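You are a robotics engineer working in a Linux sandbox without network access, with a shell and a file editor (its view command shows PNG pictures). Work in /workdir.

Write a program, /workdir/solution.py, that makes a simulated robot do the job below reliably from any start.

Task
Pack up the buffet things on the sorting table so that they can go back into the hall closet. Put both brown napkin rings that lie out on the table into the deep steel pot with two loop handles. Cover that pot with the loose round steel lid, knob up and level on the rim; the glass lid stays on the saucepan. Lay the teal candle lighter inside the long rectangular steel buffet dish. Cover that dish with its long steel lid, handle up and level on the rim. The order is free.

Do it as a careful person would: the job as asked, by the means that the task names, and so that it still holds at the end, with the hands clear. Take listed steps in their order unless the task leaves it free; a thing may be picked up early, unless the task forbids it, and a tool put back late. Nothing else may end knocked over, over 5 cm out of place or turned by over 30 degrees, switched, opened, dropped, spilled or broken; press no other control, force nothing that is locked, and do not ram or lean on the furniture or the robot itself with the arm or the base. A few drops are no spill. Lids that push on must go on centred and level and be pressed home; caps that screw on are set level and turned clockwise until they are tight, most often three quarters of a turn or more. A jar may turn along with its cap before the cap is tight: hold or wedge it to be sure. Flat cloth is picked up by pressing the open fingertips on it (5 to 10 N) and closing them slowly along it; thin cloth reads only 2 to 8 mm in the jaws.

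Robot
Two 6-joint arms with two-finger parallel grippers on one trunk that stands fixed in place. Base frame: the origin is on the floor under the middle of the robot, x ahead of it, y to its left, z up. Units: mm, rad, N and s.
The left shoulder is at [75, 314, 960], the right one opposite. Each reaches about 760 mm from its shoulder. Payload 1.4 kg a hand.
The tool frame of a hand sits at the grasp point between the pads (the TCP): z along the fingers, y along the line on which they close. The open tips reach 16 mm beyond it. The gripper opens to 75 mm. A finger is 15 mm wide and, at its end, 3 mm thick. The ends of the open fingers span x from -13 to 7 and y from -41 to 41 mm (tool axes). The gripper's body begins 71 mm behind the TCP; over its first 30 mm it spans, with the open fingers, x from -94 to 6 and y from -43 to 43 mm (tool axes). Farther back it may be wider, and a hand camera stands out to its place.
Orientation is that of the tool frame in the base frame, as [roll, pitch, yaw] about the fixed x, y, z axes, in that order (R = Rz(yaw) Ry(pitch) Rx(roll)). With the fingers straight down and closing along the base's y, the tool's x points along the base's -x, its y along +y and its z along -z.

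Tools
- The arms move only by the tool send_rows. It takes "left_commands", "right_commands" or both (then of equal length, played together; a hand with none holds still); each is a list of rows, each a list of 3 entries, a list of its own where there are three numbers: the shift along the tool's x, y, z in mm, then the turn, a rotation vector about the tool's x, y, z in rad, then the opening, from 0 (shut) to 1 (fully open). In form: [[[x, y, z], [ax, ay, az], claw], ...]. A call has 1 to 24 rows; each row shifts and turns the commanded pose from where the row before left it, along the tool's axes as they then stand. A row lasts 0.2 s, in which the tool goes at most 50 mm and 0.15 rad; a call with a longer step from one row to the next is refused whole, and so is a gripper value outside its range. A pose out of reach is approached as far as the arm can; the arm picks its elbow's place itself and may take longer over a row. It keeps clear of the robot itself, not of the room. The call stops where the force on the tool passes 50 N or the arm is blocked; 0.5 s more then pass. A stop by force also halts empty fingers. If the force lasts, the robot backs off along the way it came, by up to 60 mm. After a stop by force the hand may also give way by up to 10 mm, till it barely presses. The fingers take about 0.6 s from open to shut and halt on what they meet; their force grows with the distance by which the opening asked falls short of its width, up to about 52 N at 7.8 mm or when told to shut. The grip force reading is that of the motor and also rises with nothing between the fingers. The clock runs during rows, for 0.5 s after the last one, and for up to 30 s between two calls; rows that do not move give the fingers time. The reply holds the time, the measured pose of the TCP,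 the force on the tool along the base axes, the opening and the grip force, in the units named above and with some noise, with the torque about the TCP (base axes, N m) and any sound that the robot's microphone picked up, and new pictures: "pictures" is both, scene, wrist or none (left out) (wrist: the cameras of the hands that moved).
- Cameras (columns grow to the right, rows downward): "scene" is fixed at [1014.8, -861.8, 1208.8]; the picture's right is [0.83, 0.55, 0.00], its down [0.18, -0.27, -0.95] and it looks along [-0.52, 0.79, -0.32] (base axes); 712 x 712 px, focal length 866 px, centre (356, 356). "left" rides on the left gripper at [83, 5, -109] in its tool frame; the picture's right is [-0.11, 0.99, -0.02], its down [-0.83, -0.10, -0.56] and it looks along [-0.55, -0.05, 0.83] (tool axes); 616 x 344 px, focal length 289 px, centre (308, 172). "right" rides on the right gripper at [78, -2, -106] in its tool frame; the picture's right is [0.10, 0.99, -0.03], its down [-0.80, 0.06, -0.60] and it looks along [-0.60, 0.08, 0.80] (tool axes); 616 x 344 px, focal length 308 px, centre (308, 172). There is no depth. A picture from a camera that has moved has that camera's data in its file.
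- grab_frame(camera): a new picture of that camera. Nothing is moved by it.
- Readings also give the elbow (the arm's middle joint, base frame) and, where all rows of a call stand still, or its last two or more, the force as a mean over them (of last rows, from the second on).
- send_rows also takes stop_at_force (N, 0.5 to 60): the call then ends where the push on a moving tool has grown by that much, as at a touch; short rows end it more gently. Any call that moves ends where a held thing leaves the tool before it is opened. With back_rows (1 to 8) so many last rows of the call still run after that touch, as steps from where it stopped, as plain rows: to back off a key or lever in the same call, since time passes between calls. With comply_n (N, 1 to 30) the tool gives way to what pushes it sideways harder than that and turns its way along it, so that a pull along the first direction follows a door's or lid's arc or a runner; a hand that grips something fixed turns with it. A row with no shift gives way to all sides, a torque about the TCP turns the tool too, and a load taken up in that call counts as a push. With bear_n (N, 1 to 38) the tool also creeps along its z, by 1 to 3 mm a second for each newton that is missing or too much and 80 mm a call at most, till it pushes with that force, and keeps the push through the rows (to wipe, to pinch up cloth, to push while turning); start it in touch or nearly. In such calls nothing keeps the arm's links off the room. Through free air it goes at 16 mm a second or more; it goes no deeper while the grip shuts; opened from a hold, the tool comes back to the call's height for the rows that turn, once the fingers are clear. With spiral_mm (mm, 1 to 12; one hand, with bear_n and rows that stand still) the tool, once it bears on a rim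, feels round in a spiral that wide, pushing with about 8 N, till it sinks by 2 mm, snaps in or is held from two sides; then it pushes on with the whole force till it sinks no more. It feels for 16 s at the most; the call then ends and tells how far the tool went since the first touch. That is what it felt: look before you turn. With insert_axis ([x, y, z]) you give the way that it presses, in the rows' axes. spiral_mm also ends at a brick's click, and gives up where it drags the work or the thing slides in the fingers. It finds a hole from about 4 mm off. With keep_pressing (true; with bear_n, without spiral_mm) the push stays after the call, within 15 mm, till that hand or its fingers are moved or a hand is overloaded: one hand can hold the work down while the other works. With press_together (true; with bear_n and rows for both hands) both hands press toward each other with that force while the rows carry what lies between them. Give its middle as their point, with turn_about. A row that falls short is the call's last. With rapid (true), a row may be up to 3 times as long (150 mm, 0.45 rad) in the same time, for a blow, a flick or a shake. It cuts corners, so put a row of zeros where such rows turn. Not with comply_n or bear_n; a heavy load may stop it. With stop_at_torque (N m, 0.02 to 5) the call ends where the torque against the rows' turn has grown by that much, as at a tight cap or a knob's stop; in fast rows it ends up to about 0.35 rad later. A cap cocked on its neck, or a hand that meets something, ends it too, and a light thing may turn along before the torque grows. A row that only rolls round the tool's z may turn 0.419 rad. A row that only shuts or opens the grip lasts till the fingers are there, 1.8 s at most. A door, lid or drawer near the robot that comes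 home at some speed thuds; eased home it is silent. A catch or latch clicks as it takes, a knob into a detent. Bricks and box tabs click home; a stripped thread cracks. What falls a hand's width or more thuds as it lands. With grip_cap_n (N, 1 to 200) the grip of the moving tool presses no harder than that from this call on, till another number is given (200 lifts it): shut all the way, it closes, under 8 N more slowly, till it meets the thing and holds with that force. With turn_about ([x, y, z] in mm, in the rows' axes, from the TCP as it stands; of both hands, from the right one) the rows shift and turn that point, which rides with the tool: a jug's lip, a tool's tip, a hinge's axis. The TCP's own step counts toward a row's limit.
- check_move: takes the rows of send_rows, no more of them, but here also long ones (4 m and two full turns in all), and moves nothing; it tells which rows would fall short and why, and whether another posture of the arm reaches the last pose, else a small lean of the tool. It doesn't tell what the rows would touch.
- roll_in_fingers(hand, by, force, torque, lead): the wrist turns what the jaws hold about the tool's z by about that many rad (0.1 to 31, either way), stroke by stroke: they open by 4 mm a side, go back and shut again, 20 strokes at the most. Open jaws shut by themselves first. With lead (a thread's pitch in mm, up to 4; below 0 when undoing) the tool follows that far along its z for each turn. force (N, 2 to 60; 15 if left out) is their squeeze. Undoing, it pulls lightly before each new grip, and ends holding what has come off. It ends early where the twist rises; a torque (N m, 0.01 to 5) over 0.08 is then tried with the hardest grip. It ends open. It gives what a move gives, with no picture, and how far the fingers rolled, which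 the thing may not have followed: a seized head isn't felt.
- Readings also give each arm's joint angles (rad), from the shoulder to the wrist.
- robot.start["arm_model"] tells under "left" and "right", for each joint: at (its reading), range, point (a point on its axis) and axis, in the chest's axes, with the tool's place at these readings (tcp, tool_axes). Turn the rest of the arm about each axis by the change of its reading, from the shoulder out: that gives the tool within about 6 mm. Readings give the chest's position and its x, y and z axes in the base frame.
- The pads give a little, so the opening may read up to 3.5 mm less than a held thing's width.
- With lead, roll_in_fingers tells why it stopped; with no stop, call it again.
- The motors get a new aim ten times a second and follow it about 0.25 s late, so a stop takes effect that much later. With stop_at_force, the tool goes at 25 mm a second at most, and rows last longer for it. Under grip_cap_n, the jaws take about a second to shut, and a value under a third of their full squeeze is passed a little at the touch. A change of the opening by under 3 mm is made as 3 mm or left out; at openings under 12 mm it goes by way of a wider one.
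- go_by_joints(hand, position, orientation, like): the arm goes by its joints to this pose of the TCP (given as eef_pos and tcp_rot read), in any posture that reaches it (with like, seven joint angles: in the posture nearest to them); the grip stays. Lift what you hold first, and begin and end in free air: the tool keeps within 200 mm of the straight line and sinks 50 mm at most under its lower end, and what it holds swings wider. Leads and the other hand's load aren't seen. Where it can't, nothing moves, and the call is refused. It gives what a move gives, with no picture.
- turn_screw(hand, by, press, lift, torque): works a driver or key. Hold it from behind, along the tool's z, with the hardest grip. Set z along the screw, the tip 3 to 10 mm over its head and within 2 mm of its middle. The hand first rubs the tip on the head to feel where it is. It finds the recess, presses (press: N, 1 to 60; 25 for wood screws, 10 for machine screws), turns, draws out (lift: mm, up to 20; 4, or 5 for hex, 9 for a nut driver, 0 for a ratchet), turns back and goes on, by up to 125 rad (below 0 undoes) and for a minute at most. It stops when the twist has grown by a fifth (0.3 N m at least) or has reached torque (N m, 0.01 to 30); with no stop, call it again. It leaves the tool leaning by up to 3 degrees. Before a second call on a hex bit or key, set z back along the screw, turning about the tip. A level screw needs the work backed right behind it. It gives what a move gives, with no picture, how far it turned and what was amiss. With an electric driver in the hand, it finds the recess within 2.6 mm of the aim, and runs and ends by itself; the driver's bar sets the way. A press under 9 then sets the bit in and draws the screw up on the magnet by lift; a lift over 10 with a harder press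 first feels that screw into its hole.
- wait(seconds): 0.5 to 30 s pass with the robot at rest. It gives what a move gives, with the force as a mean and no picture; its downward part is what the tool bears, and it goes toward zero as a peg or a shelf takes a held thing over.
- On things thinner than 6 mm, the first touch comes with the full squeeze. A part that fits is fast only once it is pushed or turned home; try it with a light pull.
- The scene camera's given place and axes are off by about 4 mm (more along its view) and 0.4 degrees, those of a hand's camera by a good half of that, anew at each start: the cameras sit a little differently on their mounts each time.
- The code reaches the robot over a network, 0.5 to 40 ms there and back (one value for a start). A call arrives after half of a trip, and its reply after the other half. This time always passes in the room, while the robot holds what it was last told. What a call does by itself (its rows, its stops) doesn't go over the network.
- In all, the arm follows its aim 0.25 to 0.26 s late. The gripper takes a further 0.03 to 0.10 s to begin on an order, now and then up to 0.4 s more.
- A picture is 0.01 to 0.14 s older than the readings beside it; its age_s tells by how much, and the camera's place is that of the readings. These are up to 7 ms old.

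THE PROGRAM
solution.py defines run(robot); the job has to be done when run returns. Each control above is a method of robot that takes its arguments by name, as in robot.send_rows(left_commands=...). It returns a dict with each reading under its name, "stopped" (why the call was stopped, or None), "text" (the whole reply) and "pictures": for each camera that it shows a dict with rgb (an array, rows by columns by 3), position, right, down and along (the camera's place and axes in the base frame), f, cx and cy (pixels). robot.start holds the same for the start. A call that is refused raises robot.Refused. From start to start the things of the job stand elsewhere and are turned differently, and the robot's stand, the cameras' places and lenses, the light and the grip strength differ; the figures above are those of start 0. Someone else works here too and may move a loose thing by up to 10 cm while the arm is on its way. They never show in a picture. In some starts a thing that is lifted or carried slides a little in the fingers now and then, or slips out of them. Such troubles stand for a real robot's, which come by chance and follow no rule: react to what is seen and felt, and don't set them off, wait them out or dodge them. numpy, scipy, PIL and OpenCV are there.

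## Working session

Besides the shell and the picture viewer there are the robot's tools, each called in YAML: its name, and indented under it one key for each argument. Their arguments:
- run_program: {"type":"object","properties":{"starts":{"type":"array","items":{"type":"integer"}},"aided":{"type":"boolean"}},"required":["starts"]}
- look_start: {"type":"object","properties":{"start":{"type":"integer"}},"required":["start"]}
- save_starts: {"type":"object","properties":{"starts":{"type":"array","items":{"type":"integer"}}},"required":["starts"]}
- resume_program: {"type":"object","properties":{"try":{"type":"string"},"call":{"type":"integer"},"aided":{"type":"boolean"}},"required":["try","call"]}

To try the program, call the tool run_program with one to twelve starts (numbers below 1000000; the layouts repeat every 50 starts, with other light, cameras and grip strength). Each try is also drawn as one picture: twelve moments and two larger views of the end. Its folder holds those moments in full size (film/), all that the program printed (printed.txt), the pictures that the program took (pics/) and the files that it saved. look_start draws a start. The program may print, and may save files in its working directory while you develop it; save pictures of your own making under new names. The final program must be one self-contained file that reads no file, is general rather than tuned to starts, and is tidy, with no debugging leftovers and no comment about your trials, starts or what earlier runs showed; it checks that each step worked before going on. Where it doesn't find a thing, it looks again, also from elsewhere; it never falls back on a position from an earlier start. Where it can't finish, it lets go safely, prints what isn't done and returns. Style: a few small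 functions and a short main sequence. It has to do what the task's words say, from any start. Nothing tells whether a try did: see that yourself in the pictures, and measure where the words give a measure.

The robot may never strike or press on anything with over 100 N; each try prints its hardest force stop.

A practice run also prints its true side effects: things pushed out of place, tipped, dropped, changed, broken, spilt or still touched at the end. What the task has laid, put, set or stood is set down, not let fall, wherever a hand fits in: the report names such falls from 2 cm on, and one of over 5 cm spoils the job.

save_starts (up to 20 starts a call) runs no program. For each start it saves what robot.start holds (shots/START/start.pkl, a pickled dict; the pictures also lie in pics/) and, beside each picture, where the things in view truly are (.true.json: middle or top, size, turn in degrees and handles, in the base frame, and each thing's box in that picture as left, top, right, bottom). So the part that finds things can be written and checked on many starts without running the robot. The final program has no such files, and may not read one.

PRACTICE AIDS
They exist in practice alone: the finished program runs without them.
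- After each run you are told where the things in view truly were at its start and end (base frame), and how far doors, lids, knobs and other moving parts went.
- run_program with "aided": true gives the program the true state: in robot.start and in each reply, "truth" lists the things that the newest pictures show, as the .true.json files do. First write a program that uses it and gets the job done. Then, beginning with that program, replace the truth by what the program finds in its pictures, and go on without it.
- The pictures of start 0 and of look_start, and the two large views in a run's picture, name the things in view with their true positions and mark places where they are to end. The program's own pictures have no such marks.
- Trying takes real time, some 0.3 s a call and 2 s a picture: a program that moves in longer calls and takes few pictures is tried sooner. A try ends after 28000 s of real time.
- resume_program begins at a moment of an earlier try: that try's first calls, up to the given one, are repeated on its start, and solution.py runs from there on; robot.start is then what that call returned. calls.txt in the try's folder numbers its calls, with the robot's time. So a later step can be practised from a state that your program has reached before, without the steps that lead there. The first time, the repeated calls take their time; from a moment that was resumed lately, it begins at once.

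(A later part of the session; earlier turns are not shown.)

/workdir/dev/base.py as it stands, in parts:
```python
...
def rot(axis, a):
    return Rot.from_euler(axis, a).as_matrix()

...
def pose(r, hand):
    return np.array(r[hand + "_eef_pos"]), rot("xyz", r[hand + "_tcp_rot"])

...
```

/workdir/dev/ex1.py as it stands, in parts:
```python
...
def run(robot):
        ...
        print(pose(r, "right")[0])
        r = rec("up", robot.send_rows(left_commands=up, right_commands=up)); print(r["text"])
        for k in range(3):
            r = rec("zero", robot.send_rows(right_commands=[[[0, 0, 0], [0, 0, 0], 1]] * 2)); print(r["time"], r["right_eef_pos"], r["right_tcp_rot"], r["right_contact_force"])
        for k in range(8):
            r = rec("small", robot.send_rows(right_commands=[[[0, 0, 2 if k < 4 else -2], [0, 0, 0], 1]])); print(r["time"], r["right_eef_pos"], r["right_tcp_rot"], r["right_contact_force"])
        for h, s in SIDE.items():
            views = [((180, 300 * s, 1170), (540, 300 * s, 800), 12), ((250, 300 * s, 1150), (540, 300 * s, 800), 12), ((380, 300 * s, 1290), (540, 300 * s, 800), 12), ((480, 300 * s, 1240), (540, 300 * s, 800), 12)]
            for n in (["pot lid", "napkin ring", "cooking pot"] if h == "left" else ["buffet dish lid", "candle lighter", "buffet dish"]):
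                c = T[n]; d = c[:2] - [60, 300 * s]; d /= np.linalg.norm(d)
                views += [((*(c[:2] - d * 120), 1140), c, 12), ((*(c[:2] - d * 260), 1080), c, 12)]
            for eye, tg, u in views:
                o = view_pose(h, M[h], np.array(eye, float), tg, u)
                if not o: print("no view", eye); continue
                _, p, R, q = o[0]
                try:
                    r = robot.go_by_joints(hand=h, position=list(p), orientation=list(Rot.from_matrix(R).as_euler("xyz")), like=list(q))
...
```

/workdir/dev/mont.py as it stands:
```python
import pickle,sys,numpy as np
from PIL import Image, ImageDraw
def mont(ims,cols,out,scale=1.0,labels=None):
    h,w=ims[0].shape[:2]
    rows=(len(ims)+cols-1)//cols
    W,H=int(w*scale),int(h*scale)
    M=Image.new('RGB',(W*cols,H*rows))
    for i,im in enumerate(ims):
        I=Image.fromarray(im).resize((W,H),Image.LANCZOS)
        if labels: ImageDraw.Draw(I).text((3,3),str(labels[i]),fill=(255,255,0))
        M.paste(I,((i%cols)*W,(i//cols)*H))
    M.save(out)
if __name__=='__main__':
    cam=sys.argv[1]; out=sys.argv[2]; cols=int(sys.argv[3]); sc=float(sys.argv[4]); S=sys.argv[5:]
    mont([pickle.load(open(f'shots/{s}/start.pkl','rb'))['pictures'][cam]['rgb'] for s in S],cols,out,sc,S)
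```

View /workdir/dev/m_left.png

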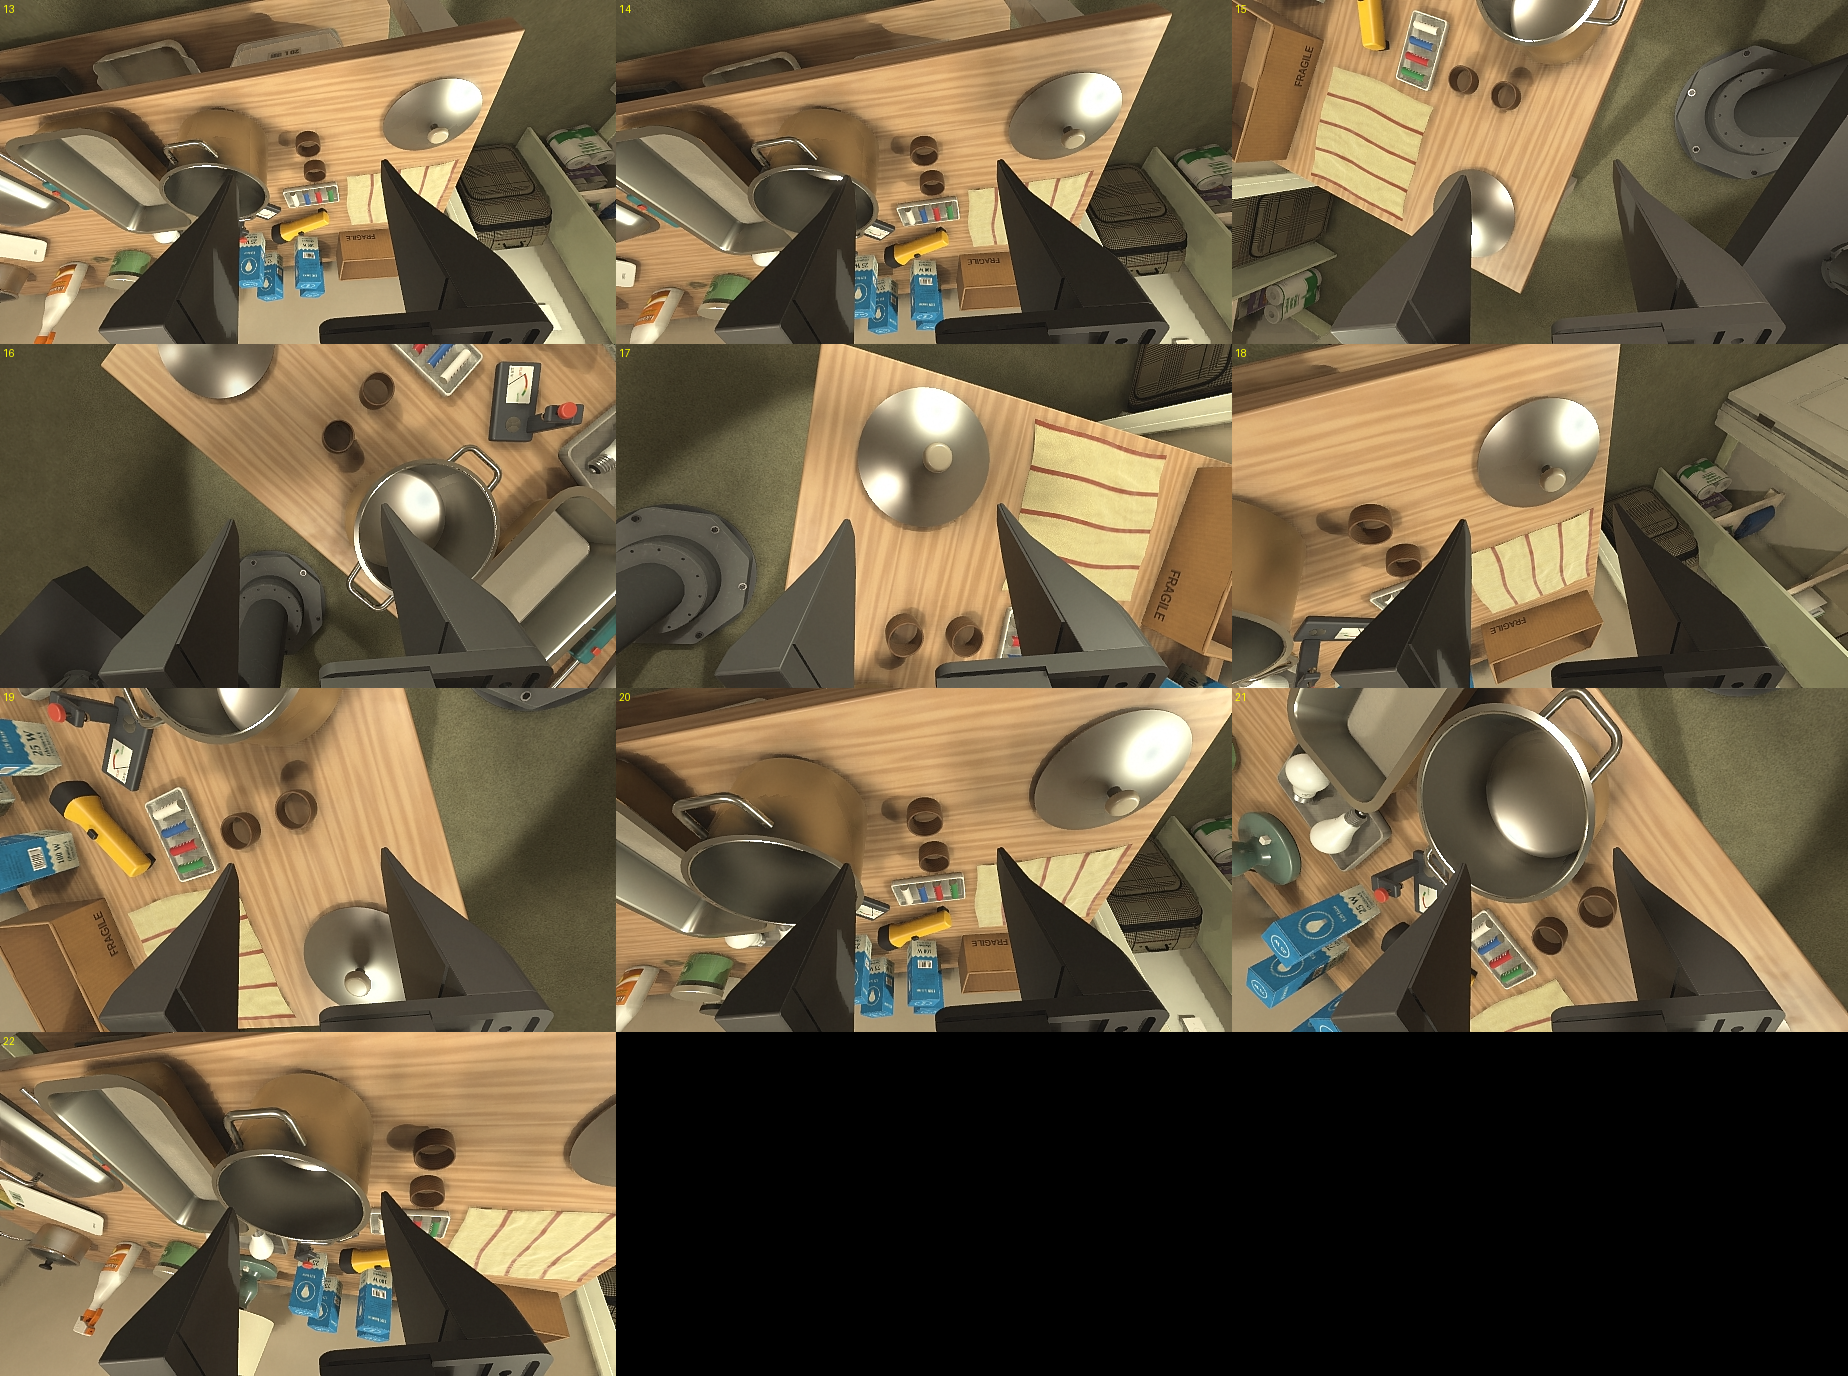

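View /workdir/dev/m_right.png

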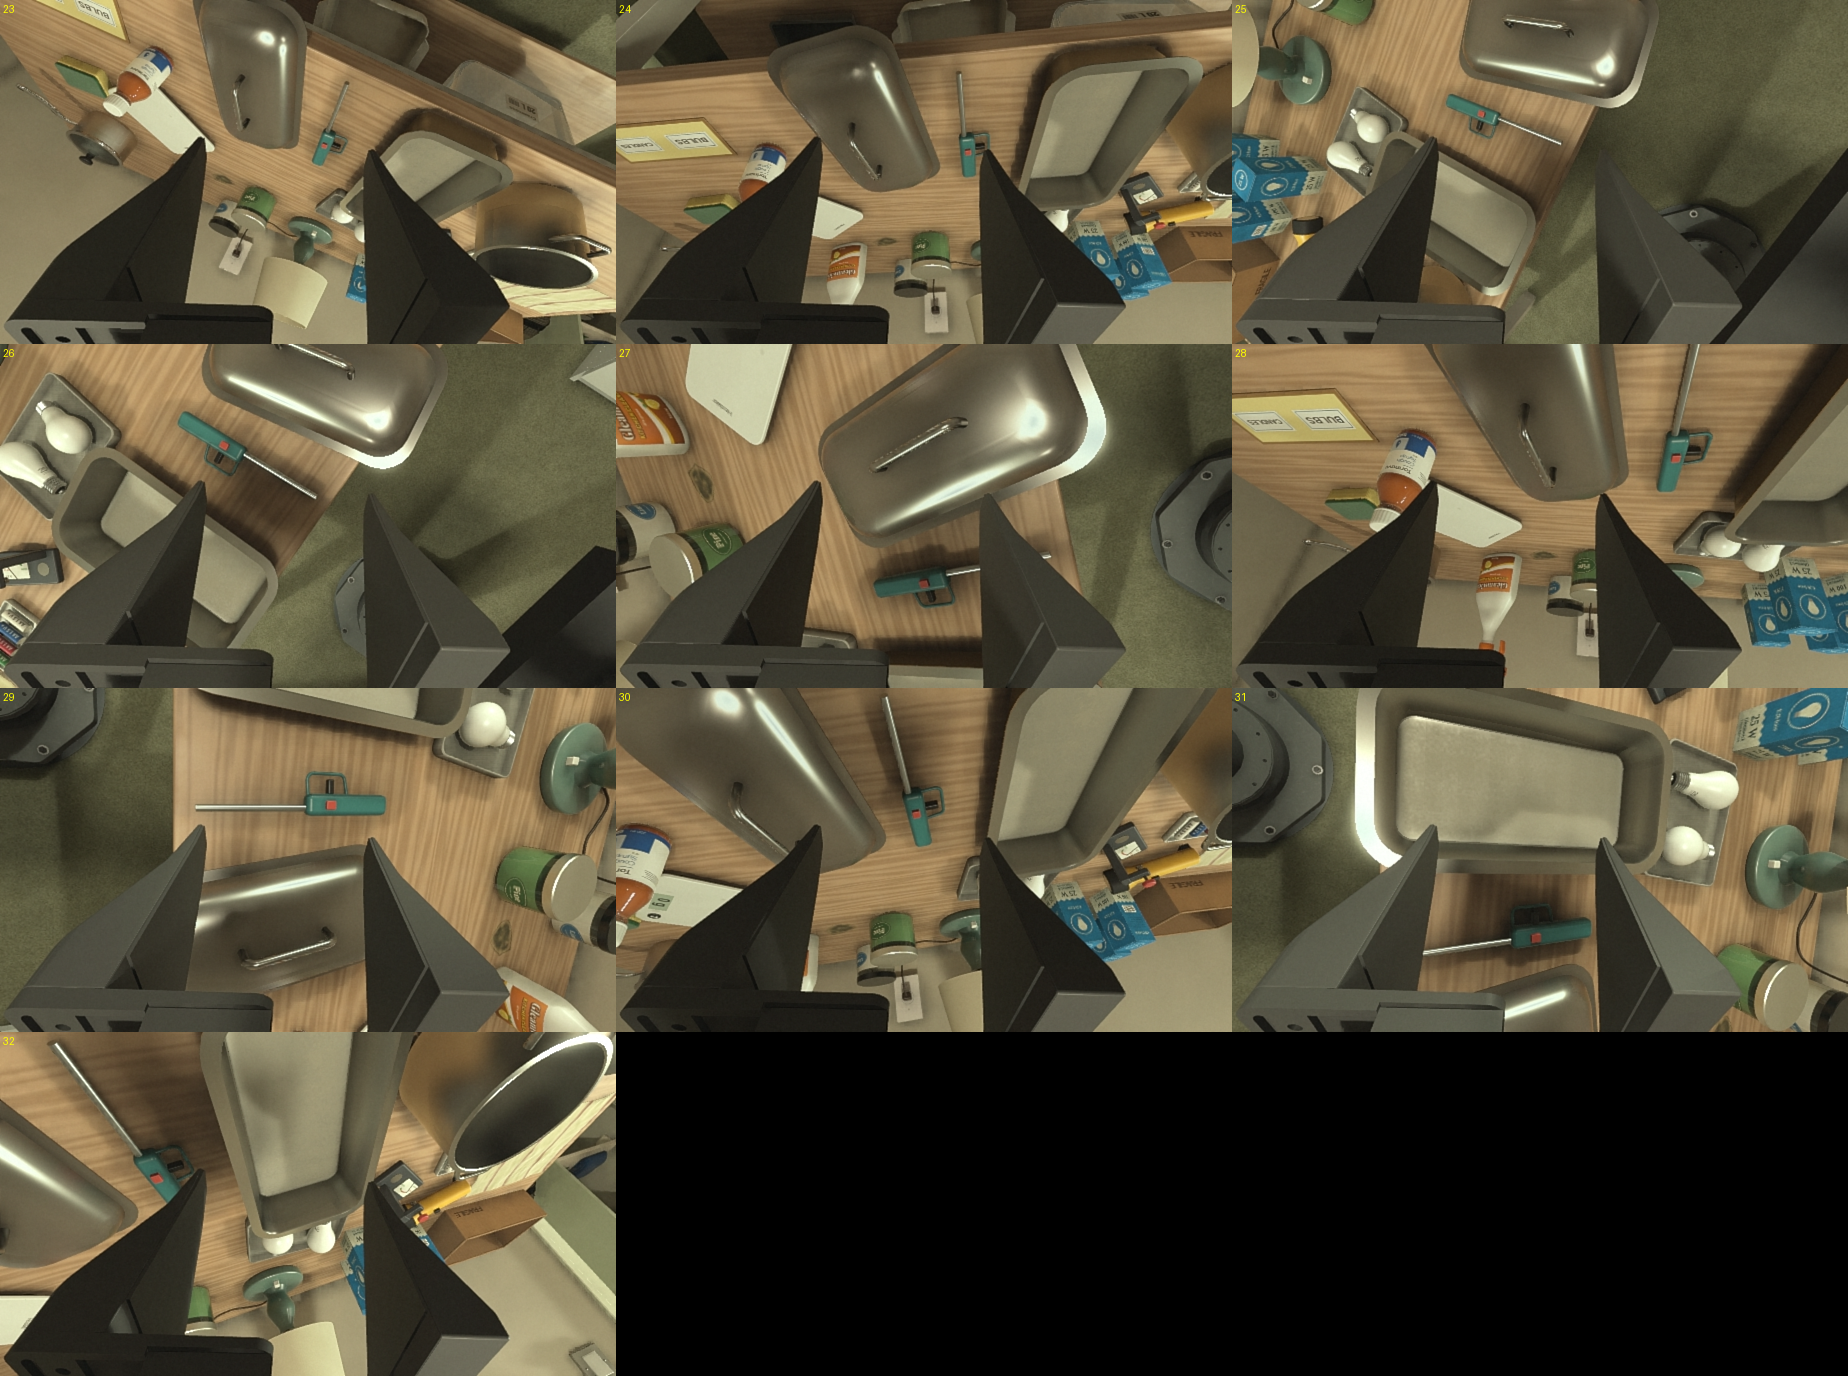

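```bash
cd /workdir; cat > dev/calib.py <<'E'
import pickle,sys,numpy as np,cv2
sys.path.insert(0,'/workdir/dev')
from base import *
from mont import mont
from scipy.optimize import least_squares
np.set_printoptions(precision=1,suppress=True,linewidth=200)
def rr(l,w,r,z,n=160):
    a=np.linspace(0,2*np.pi,n,endpoint=False)+1e-3
    return np.c_[np.sign(np.cos(a))*(l/2-r)+r*np.cos(a),np.sign(np.sin(a))*(w/2-r)+r*np.sin(a),np.full(n,z)]
def circ(r,z): return rr(2*r,2*r,r,z)
def hull(t):
    n=t['name']; s=t['size']
    if n=='napkin ring': return [circ(s[0]/2-.7,0),circ(s[0]/2-.7,s[2])]
    if n=='pot lid': return [circ(83,1),circ(14,51)]
    if n=='buffet dish': return [rr(325,176,40,65),rr(270,121,20,1)]
    if n=='buffet dish lid': return [rr(321,172,40,1),rr(100,8,3,76),rr(250,100,30,42)]
    if n=='cooking pot': return [circ(76,121),circ(70,3),rr(229,66,12,108)]
def world(t,P):
    return P@rot('z',np.radians(t['yaw'])).T+[*t['centre'][:2],t['foot_top_z'][0]]
def cam(c,e=np.zeros(6)):
    return c['position']+e[3:], Rot.from_rotvec(np.radians(e[:3])).as_matrix()@np.column_stack([c['right'],c['down'],c['along']])
def proj(c,P,e=np.zeros(6)):
    p,C=cam(c,e); X=(P-p)@C
    return X[:,:2]/X[:,2:]*c['f']+[c['cx'],c['cy']]
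def boxfit(c,truth):
    H,W=c['rgb'].shape[:2]
    T=[(world(t,np.vstack(hull(t))),np.array(t['box'],float)) for t in truth if 'box' in t and 'centre' in t and 'size' in t and hull(t)]
    def res(e):
        out=[e[:3]/5,e[3:]/10]
        for P,b in T:
            u=proj(c,P,e); ins=(u[:,0]>0)&(u[:,0]<W)&(u[:,1]>0)&(u[:,1]<H)
            if ins.sum()>3: u=u[ins]
            ok=(b>0)&(b<[W,H,W,H])
            out.append((np.r_[u.min(0),u.max(0)]-b)[ok])
        return np.concatenate(out)
    s=least_squares(res,np.zeros(6),loss='soft_l1'); s=least_squares(res,s.x,loss='cauchy')
    return s.x,s.fun[6:]
if __name__=='__main__':
  for run in sys.argv[1:]:
    L=pickle.load(open(run+'/log.pkl','rb'))
    for i,r in enumerate(L):
        if not r['tag'].startswith('view'): continue
        h=r['tag'].split()[1]; c=r['pictures'][h]
        if i==13: print([ (t['name'],t.get('box')) for t in r['truth']][:4])
        import glob,json
        e,f=boxfit(c,r['truth']); p,R=pose(r,h)
        dp=Rot.from_rotvec(np.radians(e[:3])).as_matrix()@(p-c['position'])+c['position']+e[3:]-p
        print(i,h[0],'rot',e[:3],'tool',R.T@e[:3],'cam',e[3:],'tcp',dp,len(f),np.median(abs(f)).round(2) if len(f) else '',np.array(r[h+'_joint angles'])[[4,5,6]])
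E
python3 dev/calib.py runs/002_start0 runs/002_start1
```

```text
[('napkin ring', None), ('napkin ring', None), ('pot lid', None), ('cooking pot', None)]
13 l rot [0. 0. 0.] tool [0. 0. 0.] cam [0. 0. 0.] tcp [0. 0. 0.] 0  [1.4 1.5 0.1]
14 l rot [0. 0. 0.] tool [0. 0. 0.] cam [0. 0. 0.] tcp [0. 0. 0.] 0  [1.4 1.5 0.1]
15 l rot [0. 0. 0.] tool [0. 0. 0.] cam [0. 0. 0.] tcp [0. 0. 0.] 0  [1.5 1.1 1.8]
16 l rot [0. 0. 0.] tool [0. 0. 0.] cam [0. 0. 0.] tcp [0. 0. 0.] 0  [ 1.5  2.  -1.9]
17 l rot [0. 0. 0.] tool [0. 0. 0.] cam [0. 0. 0.] tcp [0. 0. 0.] 0  [ 1.3  2.  -1.2]
18 l rot [0. 0. 0.] tool [0. 0. 0.] cam [0. 0. 0.] tcp [0. 0. 0.] 0  [ 1.   1.8 -0.2]
19 l rot [0. 0. 0.] tool [0. 0. 0.] cam [0. 0. 0.] tcp [0. 0. 0.] 0  [1.4 1.1 1.2]
20 l rot [0. 0. 0.] tool [0. 0. 0.] cam [0. 0. 0.] tcp [0. 0. 0.] 0  [1.1 1.5 0.1]
21 l rot [0. 0. 0.] tool [0. 0. 0.] cam [0. 0. 0.] tcp [0. 0. 0.] 0  [1.4 1.1 1.1]
22 l rot [0. 0. 0.] tool [0. 0. 0.] cam [0. 0. 0.] tcp [0. 0. 0.] 0  [0.9 1.3 0.3]
23 r rot [0. 0. 0.] tool [0. 0. 0.] cam [0. 0. 0.] tcp [0. 0. 0.] 0  [ 1.5  1.9 -0.1]
24 r rot [0. 0. 0.] tool [0. 0. 0.] cam [0. 0. 0.] tcp [0. 0. 0.] 0  [1.4 1.6 0.1]
25 r rot [0. 0. 0.] tool [0. 0. 0.] cam [0. 0. 0.] tcp [0. 0. 0.] 0  [ 1.4  2.1 -1.6]
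26 r rot [0. 0. 0.] tool [0. 0. 0.] cam [0. 0. 0.] tcp [0. 0. 0.] 0  [ 1.4  2.  -1.9]
27 r rot [0. 0. 0.] tool [0. 0. 0.] cam [0. 0. 0.] tcp [0. 0. 0.] 0  [ 1.3  2.1 -1.1]
28 r rot [0. 0. 0.] tool [0. 0. 0.] cam [0. 0. 0.] tcp [0. 0. 0.] 0  [ 1.1  1.7 -0. ]
29 r rot [0. 0. 0.] tool [0. 0. 0.] cam [0. 0. 0.] tcp [0. 0. 0.] 0  [1.4 1.1 1.3]
30 r rot [0. 0. 0.] tool [0. 0. 0.] cam [0. 0. 0.] tcp [0. 0. 0.] 0  [1.2 1.5 0.2]
31 r rot [0. 0. 0.] tool [0. 0. 0.] cam [0. 0. 0.] tcp [0. 0. 0.] 0  [1.2 1.  1.6]
32 r rot [0. 0. 0.] tool [0. 0. 0.] cam [0. 0. 0.] tcp [0. 0. 0.] 0  [1.1 1.3 0.4]
[('napkin ring', None), ('napkin ring', None), ('pot lid', None), ('cooking pot', None)]
13 l rot [0. 0. 0.] tool [0. 0. 0.] cam [0. 0. 0.] tcp [0. 0. 0.] 0  [1.5 1.2 0.2]
14 l rot [0. 0. 0.] tool [0. 0. 0.] cam [0. 0. 0.] tcp [0. 0. 0.] 0  [1.4 1.6 0. ]
15 l rot [0. 0. 0.] tool [0. 0. 0.] cam [0. 0. 0.] tcp [0. 0. 0.] 0  [1.4 1.  1.7]
16 l rot [0. 0. 0.] tool [0. 0. 0.] cam [0. 0. 0.] tcp [0. 0. 0.] 0  [ 1.4  2.1 -1.8]
17 l rot [0. 0. 0.] tool [0. 0. 0.] cam [0. 0. 0.] tcp [0. 0. 0.] 0  [ 1.4  2.  -0.8]
18 l rot [0. 0. 0.] tool [0. 0. 0.] cam [0. 0. 0.] tcp [0. 0. 0.] 0  [ 1.1  1.8 -0.2]
19 l rot [0. 0. 0.] tool [0. 0. 0.] cam [0. 0. 0.] tcp [0. 0. 0.] 0  [1.4 1.1 0.8]
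20 l rot [0. 0. 0.] tool [0. 0. 0.] cam [0. 0. 0.] tcp [0. 0. 0.] 0  [1.1 1.6 0. ]
21 l rot [0. 0. 0.] tool [0. 0. 0.] cam [0. 0. 0.] tcp [0. 0. 0.] 0  [1.3 1.  1. ]
22 l rot [0. 0. 0.] tool [0. 0. 0.] cam [0. 0. 0.] tcp [0. 0. 0.] 0  [1.  1.3 0.2]
23 r rot [0. 0. 0.] tool [0. 0. 0.] cam [0. 0. 0.] tcp [0. 0. 0.] 0  [1.5 1.5 0.1]
24 r rot [0. 0. 0.] tool [0. 0. 0.] cam [0. 0. 0.] tcp [0. 0. 0.] 0  [1.4 1.5 0.1]
25 r rot [0. 0. 0.] tool [0. 0. 0.] cam [0. 0. 0.] tcp [0. 0. 0.] 0  [1.4 1.1 1.8]
26 r rot [0. 0. 0.] tool [0. 0. 0.] cam [0. 0. 0.] tcp [0. 0. 0.] 0  [1.4 1.1 1.9]
27 r rot [0. 0. 0.] tool [0. 0. 0.] cam [0. 0. 0.] tcp [0. 0. 0.] 0  [ 1.4  2.  -0.8]
28 r rot [0. 0. 0.] tool [0. 0. 0.] cam [0. 0. 0.] tcp [0. 0. 0.] 0  [ 1.   1.7 -0.1]
29 r rot [0. 0. 0.] tool [0. 0. 0.] cam [0. 0. 0.] tcp [0. 0. 0.] 0  [1.4 1.1 1.2]
30 r rot [0. 0. 0.] tool [0. 0. 0.] cam [0. 0. 0.] tcp [0. 0. 0.] 0  [1.1 1.4 0.2]
31 r rot [0. 0. 0.] tool [0. 0. 0.] cam [0. 0. 0.] tcp [0. 0. 0.] 0  [1.3 1.1 1.3]
32 r rot [0. 0. 0.] tool [0. 0. 0.] cam [0. 0. 0.] tcp [0. 0. 0.] 0  [1.  1.3 0.4]
```

```bash
cd /workdir; cat > dev/ov.py <<'E'
from calib import *
def edges(t):
    n=t['name']; s=t['size']
    if n=='napkin ring': return [circ(s[0]/2-.7,0),circ(s[0]/2-.7,s[2])]
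    if n=='pot lid': return [circ(83,1),circ(14,51)]
    if n=='buffet dish': return [rr(325,176,40,65),rr(265,116,20,3)]
    if n=='buffet dish lid': return [rr(321,172,40,1),rr(100,8,3,72)]
    if n=='cooking pot': return [circ(76,121),circ(70,3)]
    if n=='candle lighter': return [rr(230,52,1,10)]
    return []
L=pickle.load(open(sys.argv[1]+'/log.pkl','rb'))
ims=[]
for i in map(int,sys.argv[2:]):
    r=L[i]; h=r['tag'].split()[1]; c=r['pictures'][h]; im=cv2.resize(c['rgb'],None,fx=1.5,fy=1.5,interpolation=cv2.INTER_CUBIC)
    for t in L[0]['truth']:
        if 'centre' in t and 'size' in t:
            for P in edges(t):
                cv2.polylines(im,[np.int32((proj(c,world(t,P))*1.5-.5)*16)],True,(0,255,0),1,cv2.LINE_AA,4)
    ims.append(im)
mont(ims,2,'dev/m1.png')
E
python3 dev/ov.py runs/002_start1 14 20 21 24 29 32
```

```text
(no output)
```

View /workdir/dev/m1.png

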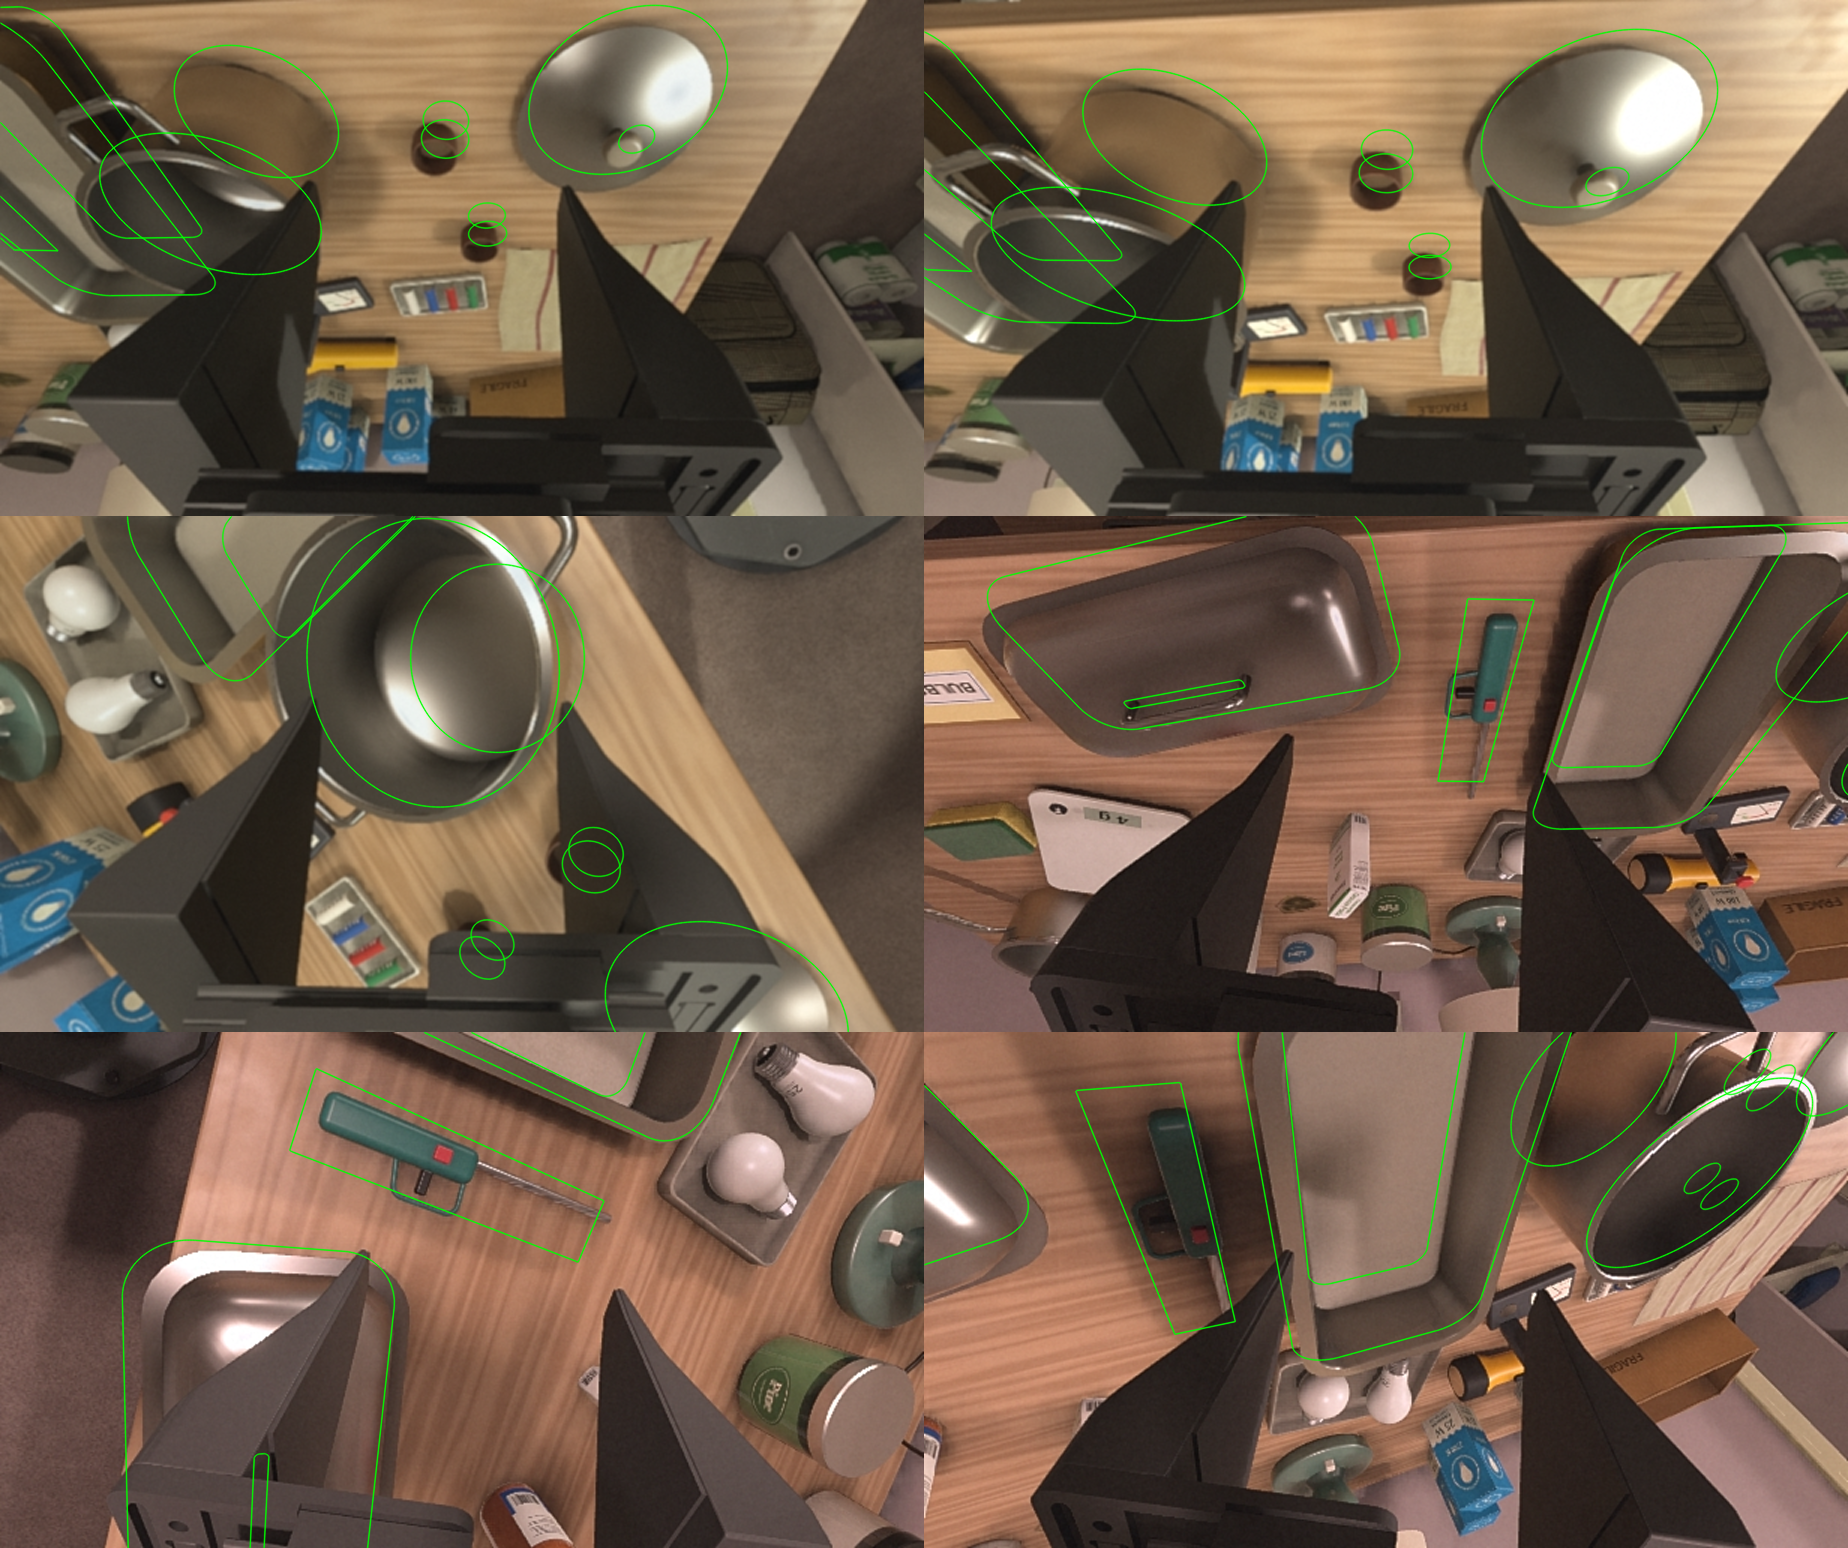

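```bash
cd /workdir; python3 - <<'E'
import pickle,numpy as np
from PIL import Image
def crop(im,c,w):
    im=Image.fromarray(im).crop((c[0]-w//2,c[1]-w*3//8,c[0]+w//2,c[1]+w*3//8))
    a=np.asarray(im.resize((560,420),Image.BICUBIC))/255.
    return (a**0.8*255).astype('uint8')
S=lambda s:pickle.load(open(f'shots/{s}/start.pkl','rb'))['pictures']['scene']['rgb']
L=pickle.load(open('runs/002_start0/log.pkl','rb'))
a=[crop(S(11),(490,560),180),crop(S(0),(240,530),200),crop(S(17),(245,340),230)]
b=[crop(S(3),(315,495),160),crop(L[29]['pictures']['right']['rgb'],(300,110),220),crop(S(0),(480,460),260)]
Image.fromarray(np.vstack([np.hstack(a),np.hstack(b)])).save('dev/m1.png')
E
```

```text
(no output)
```

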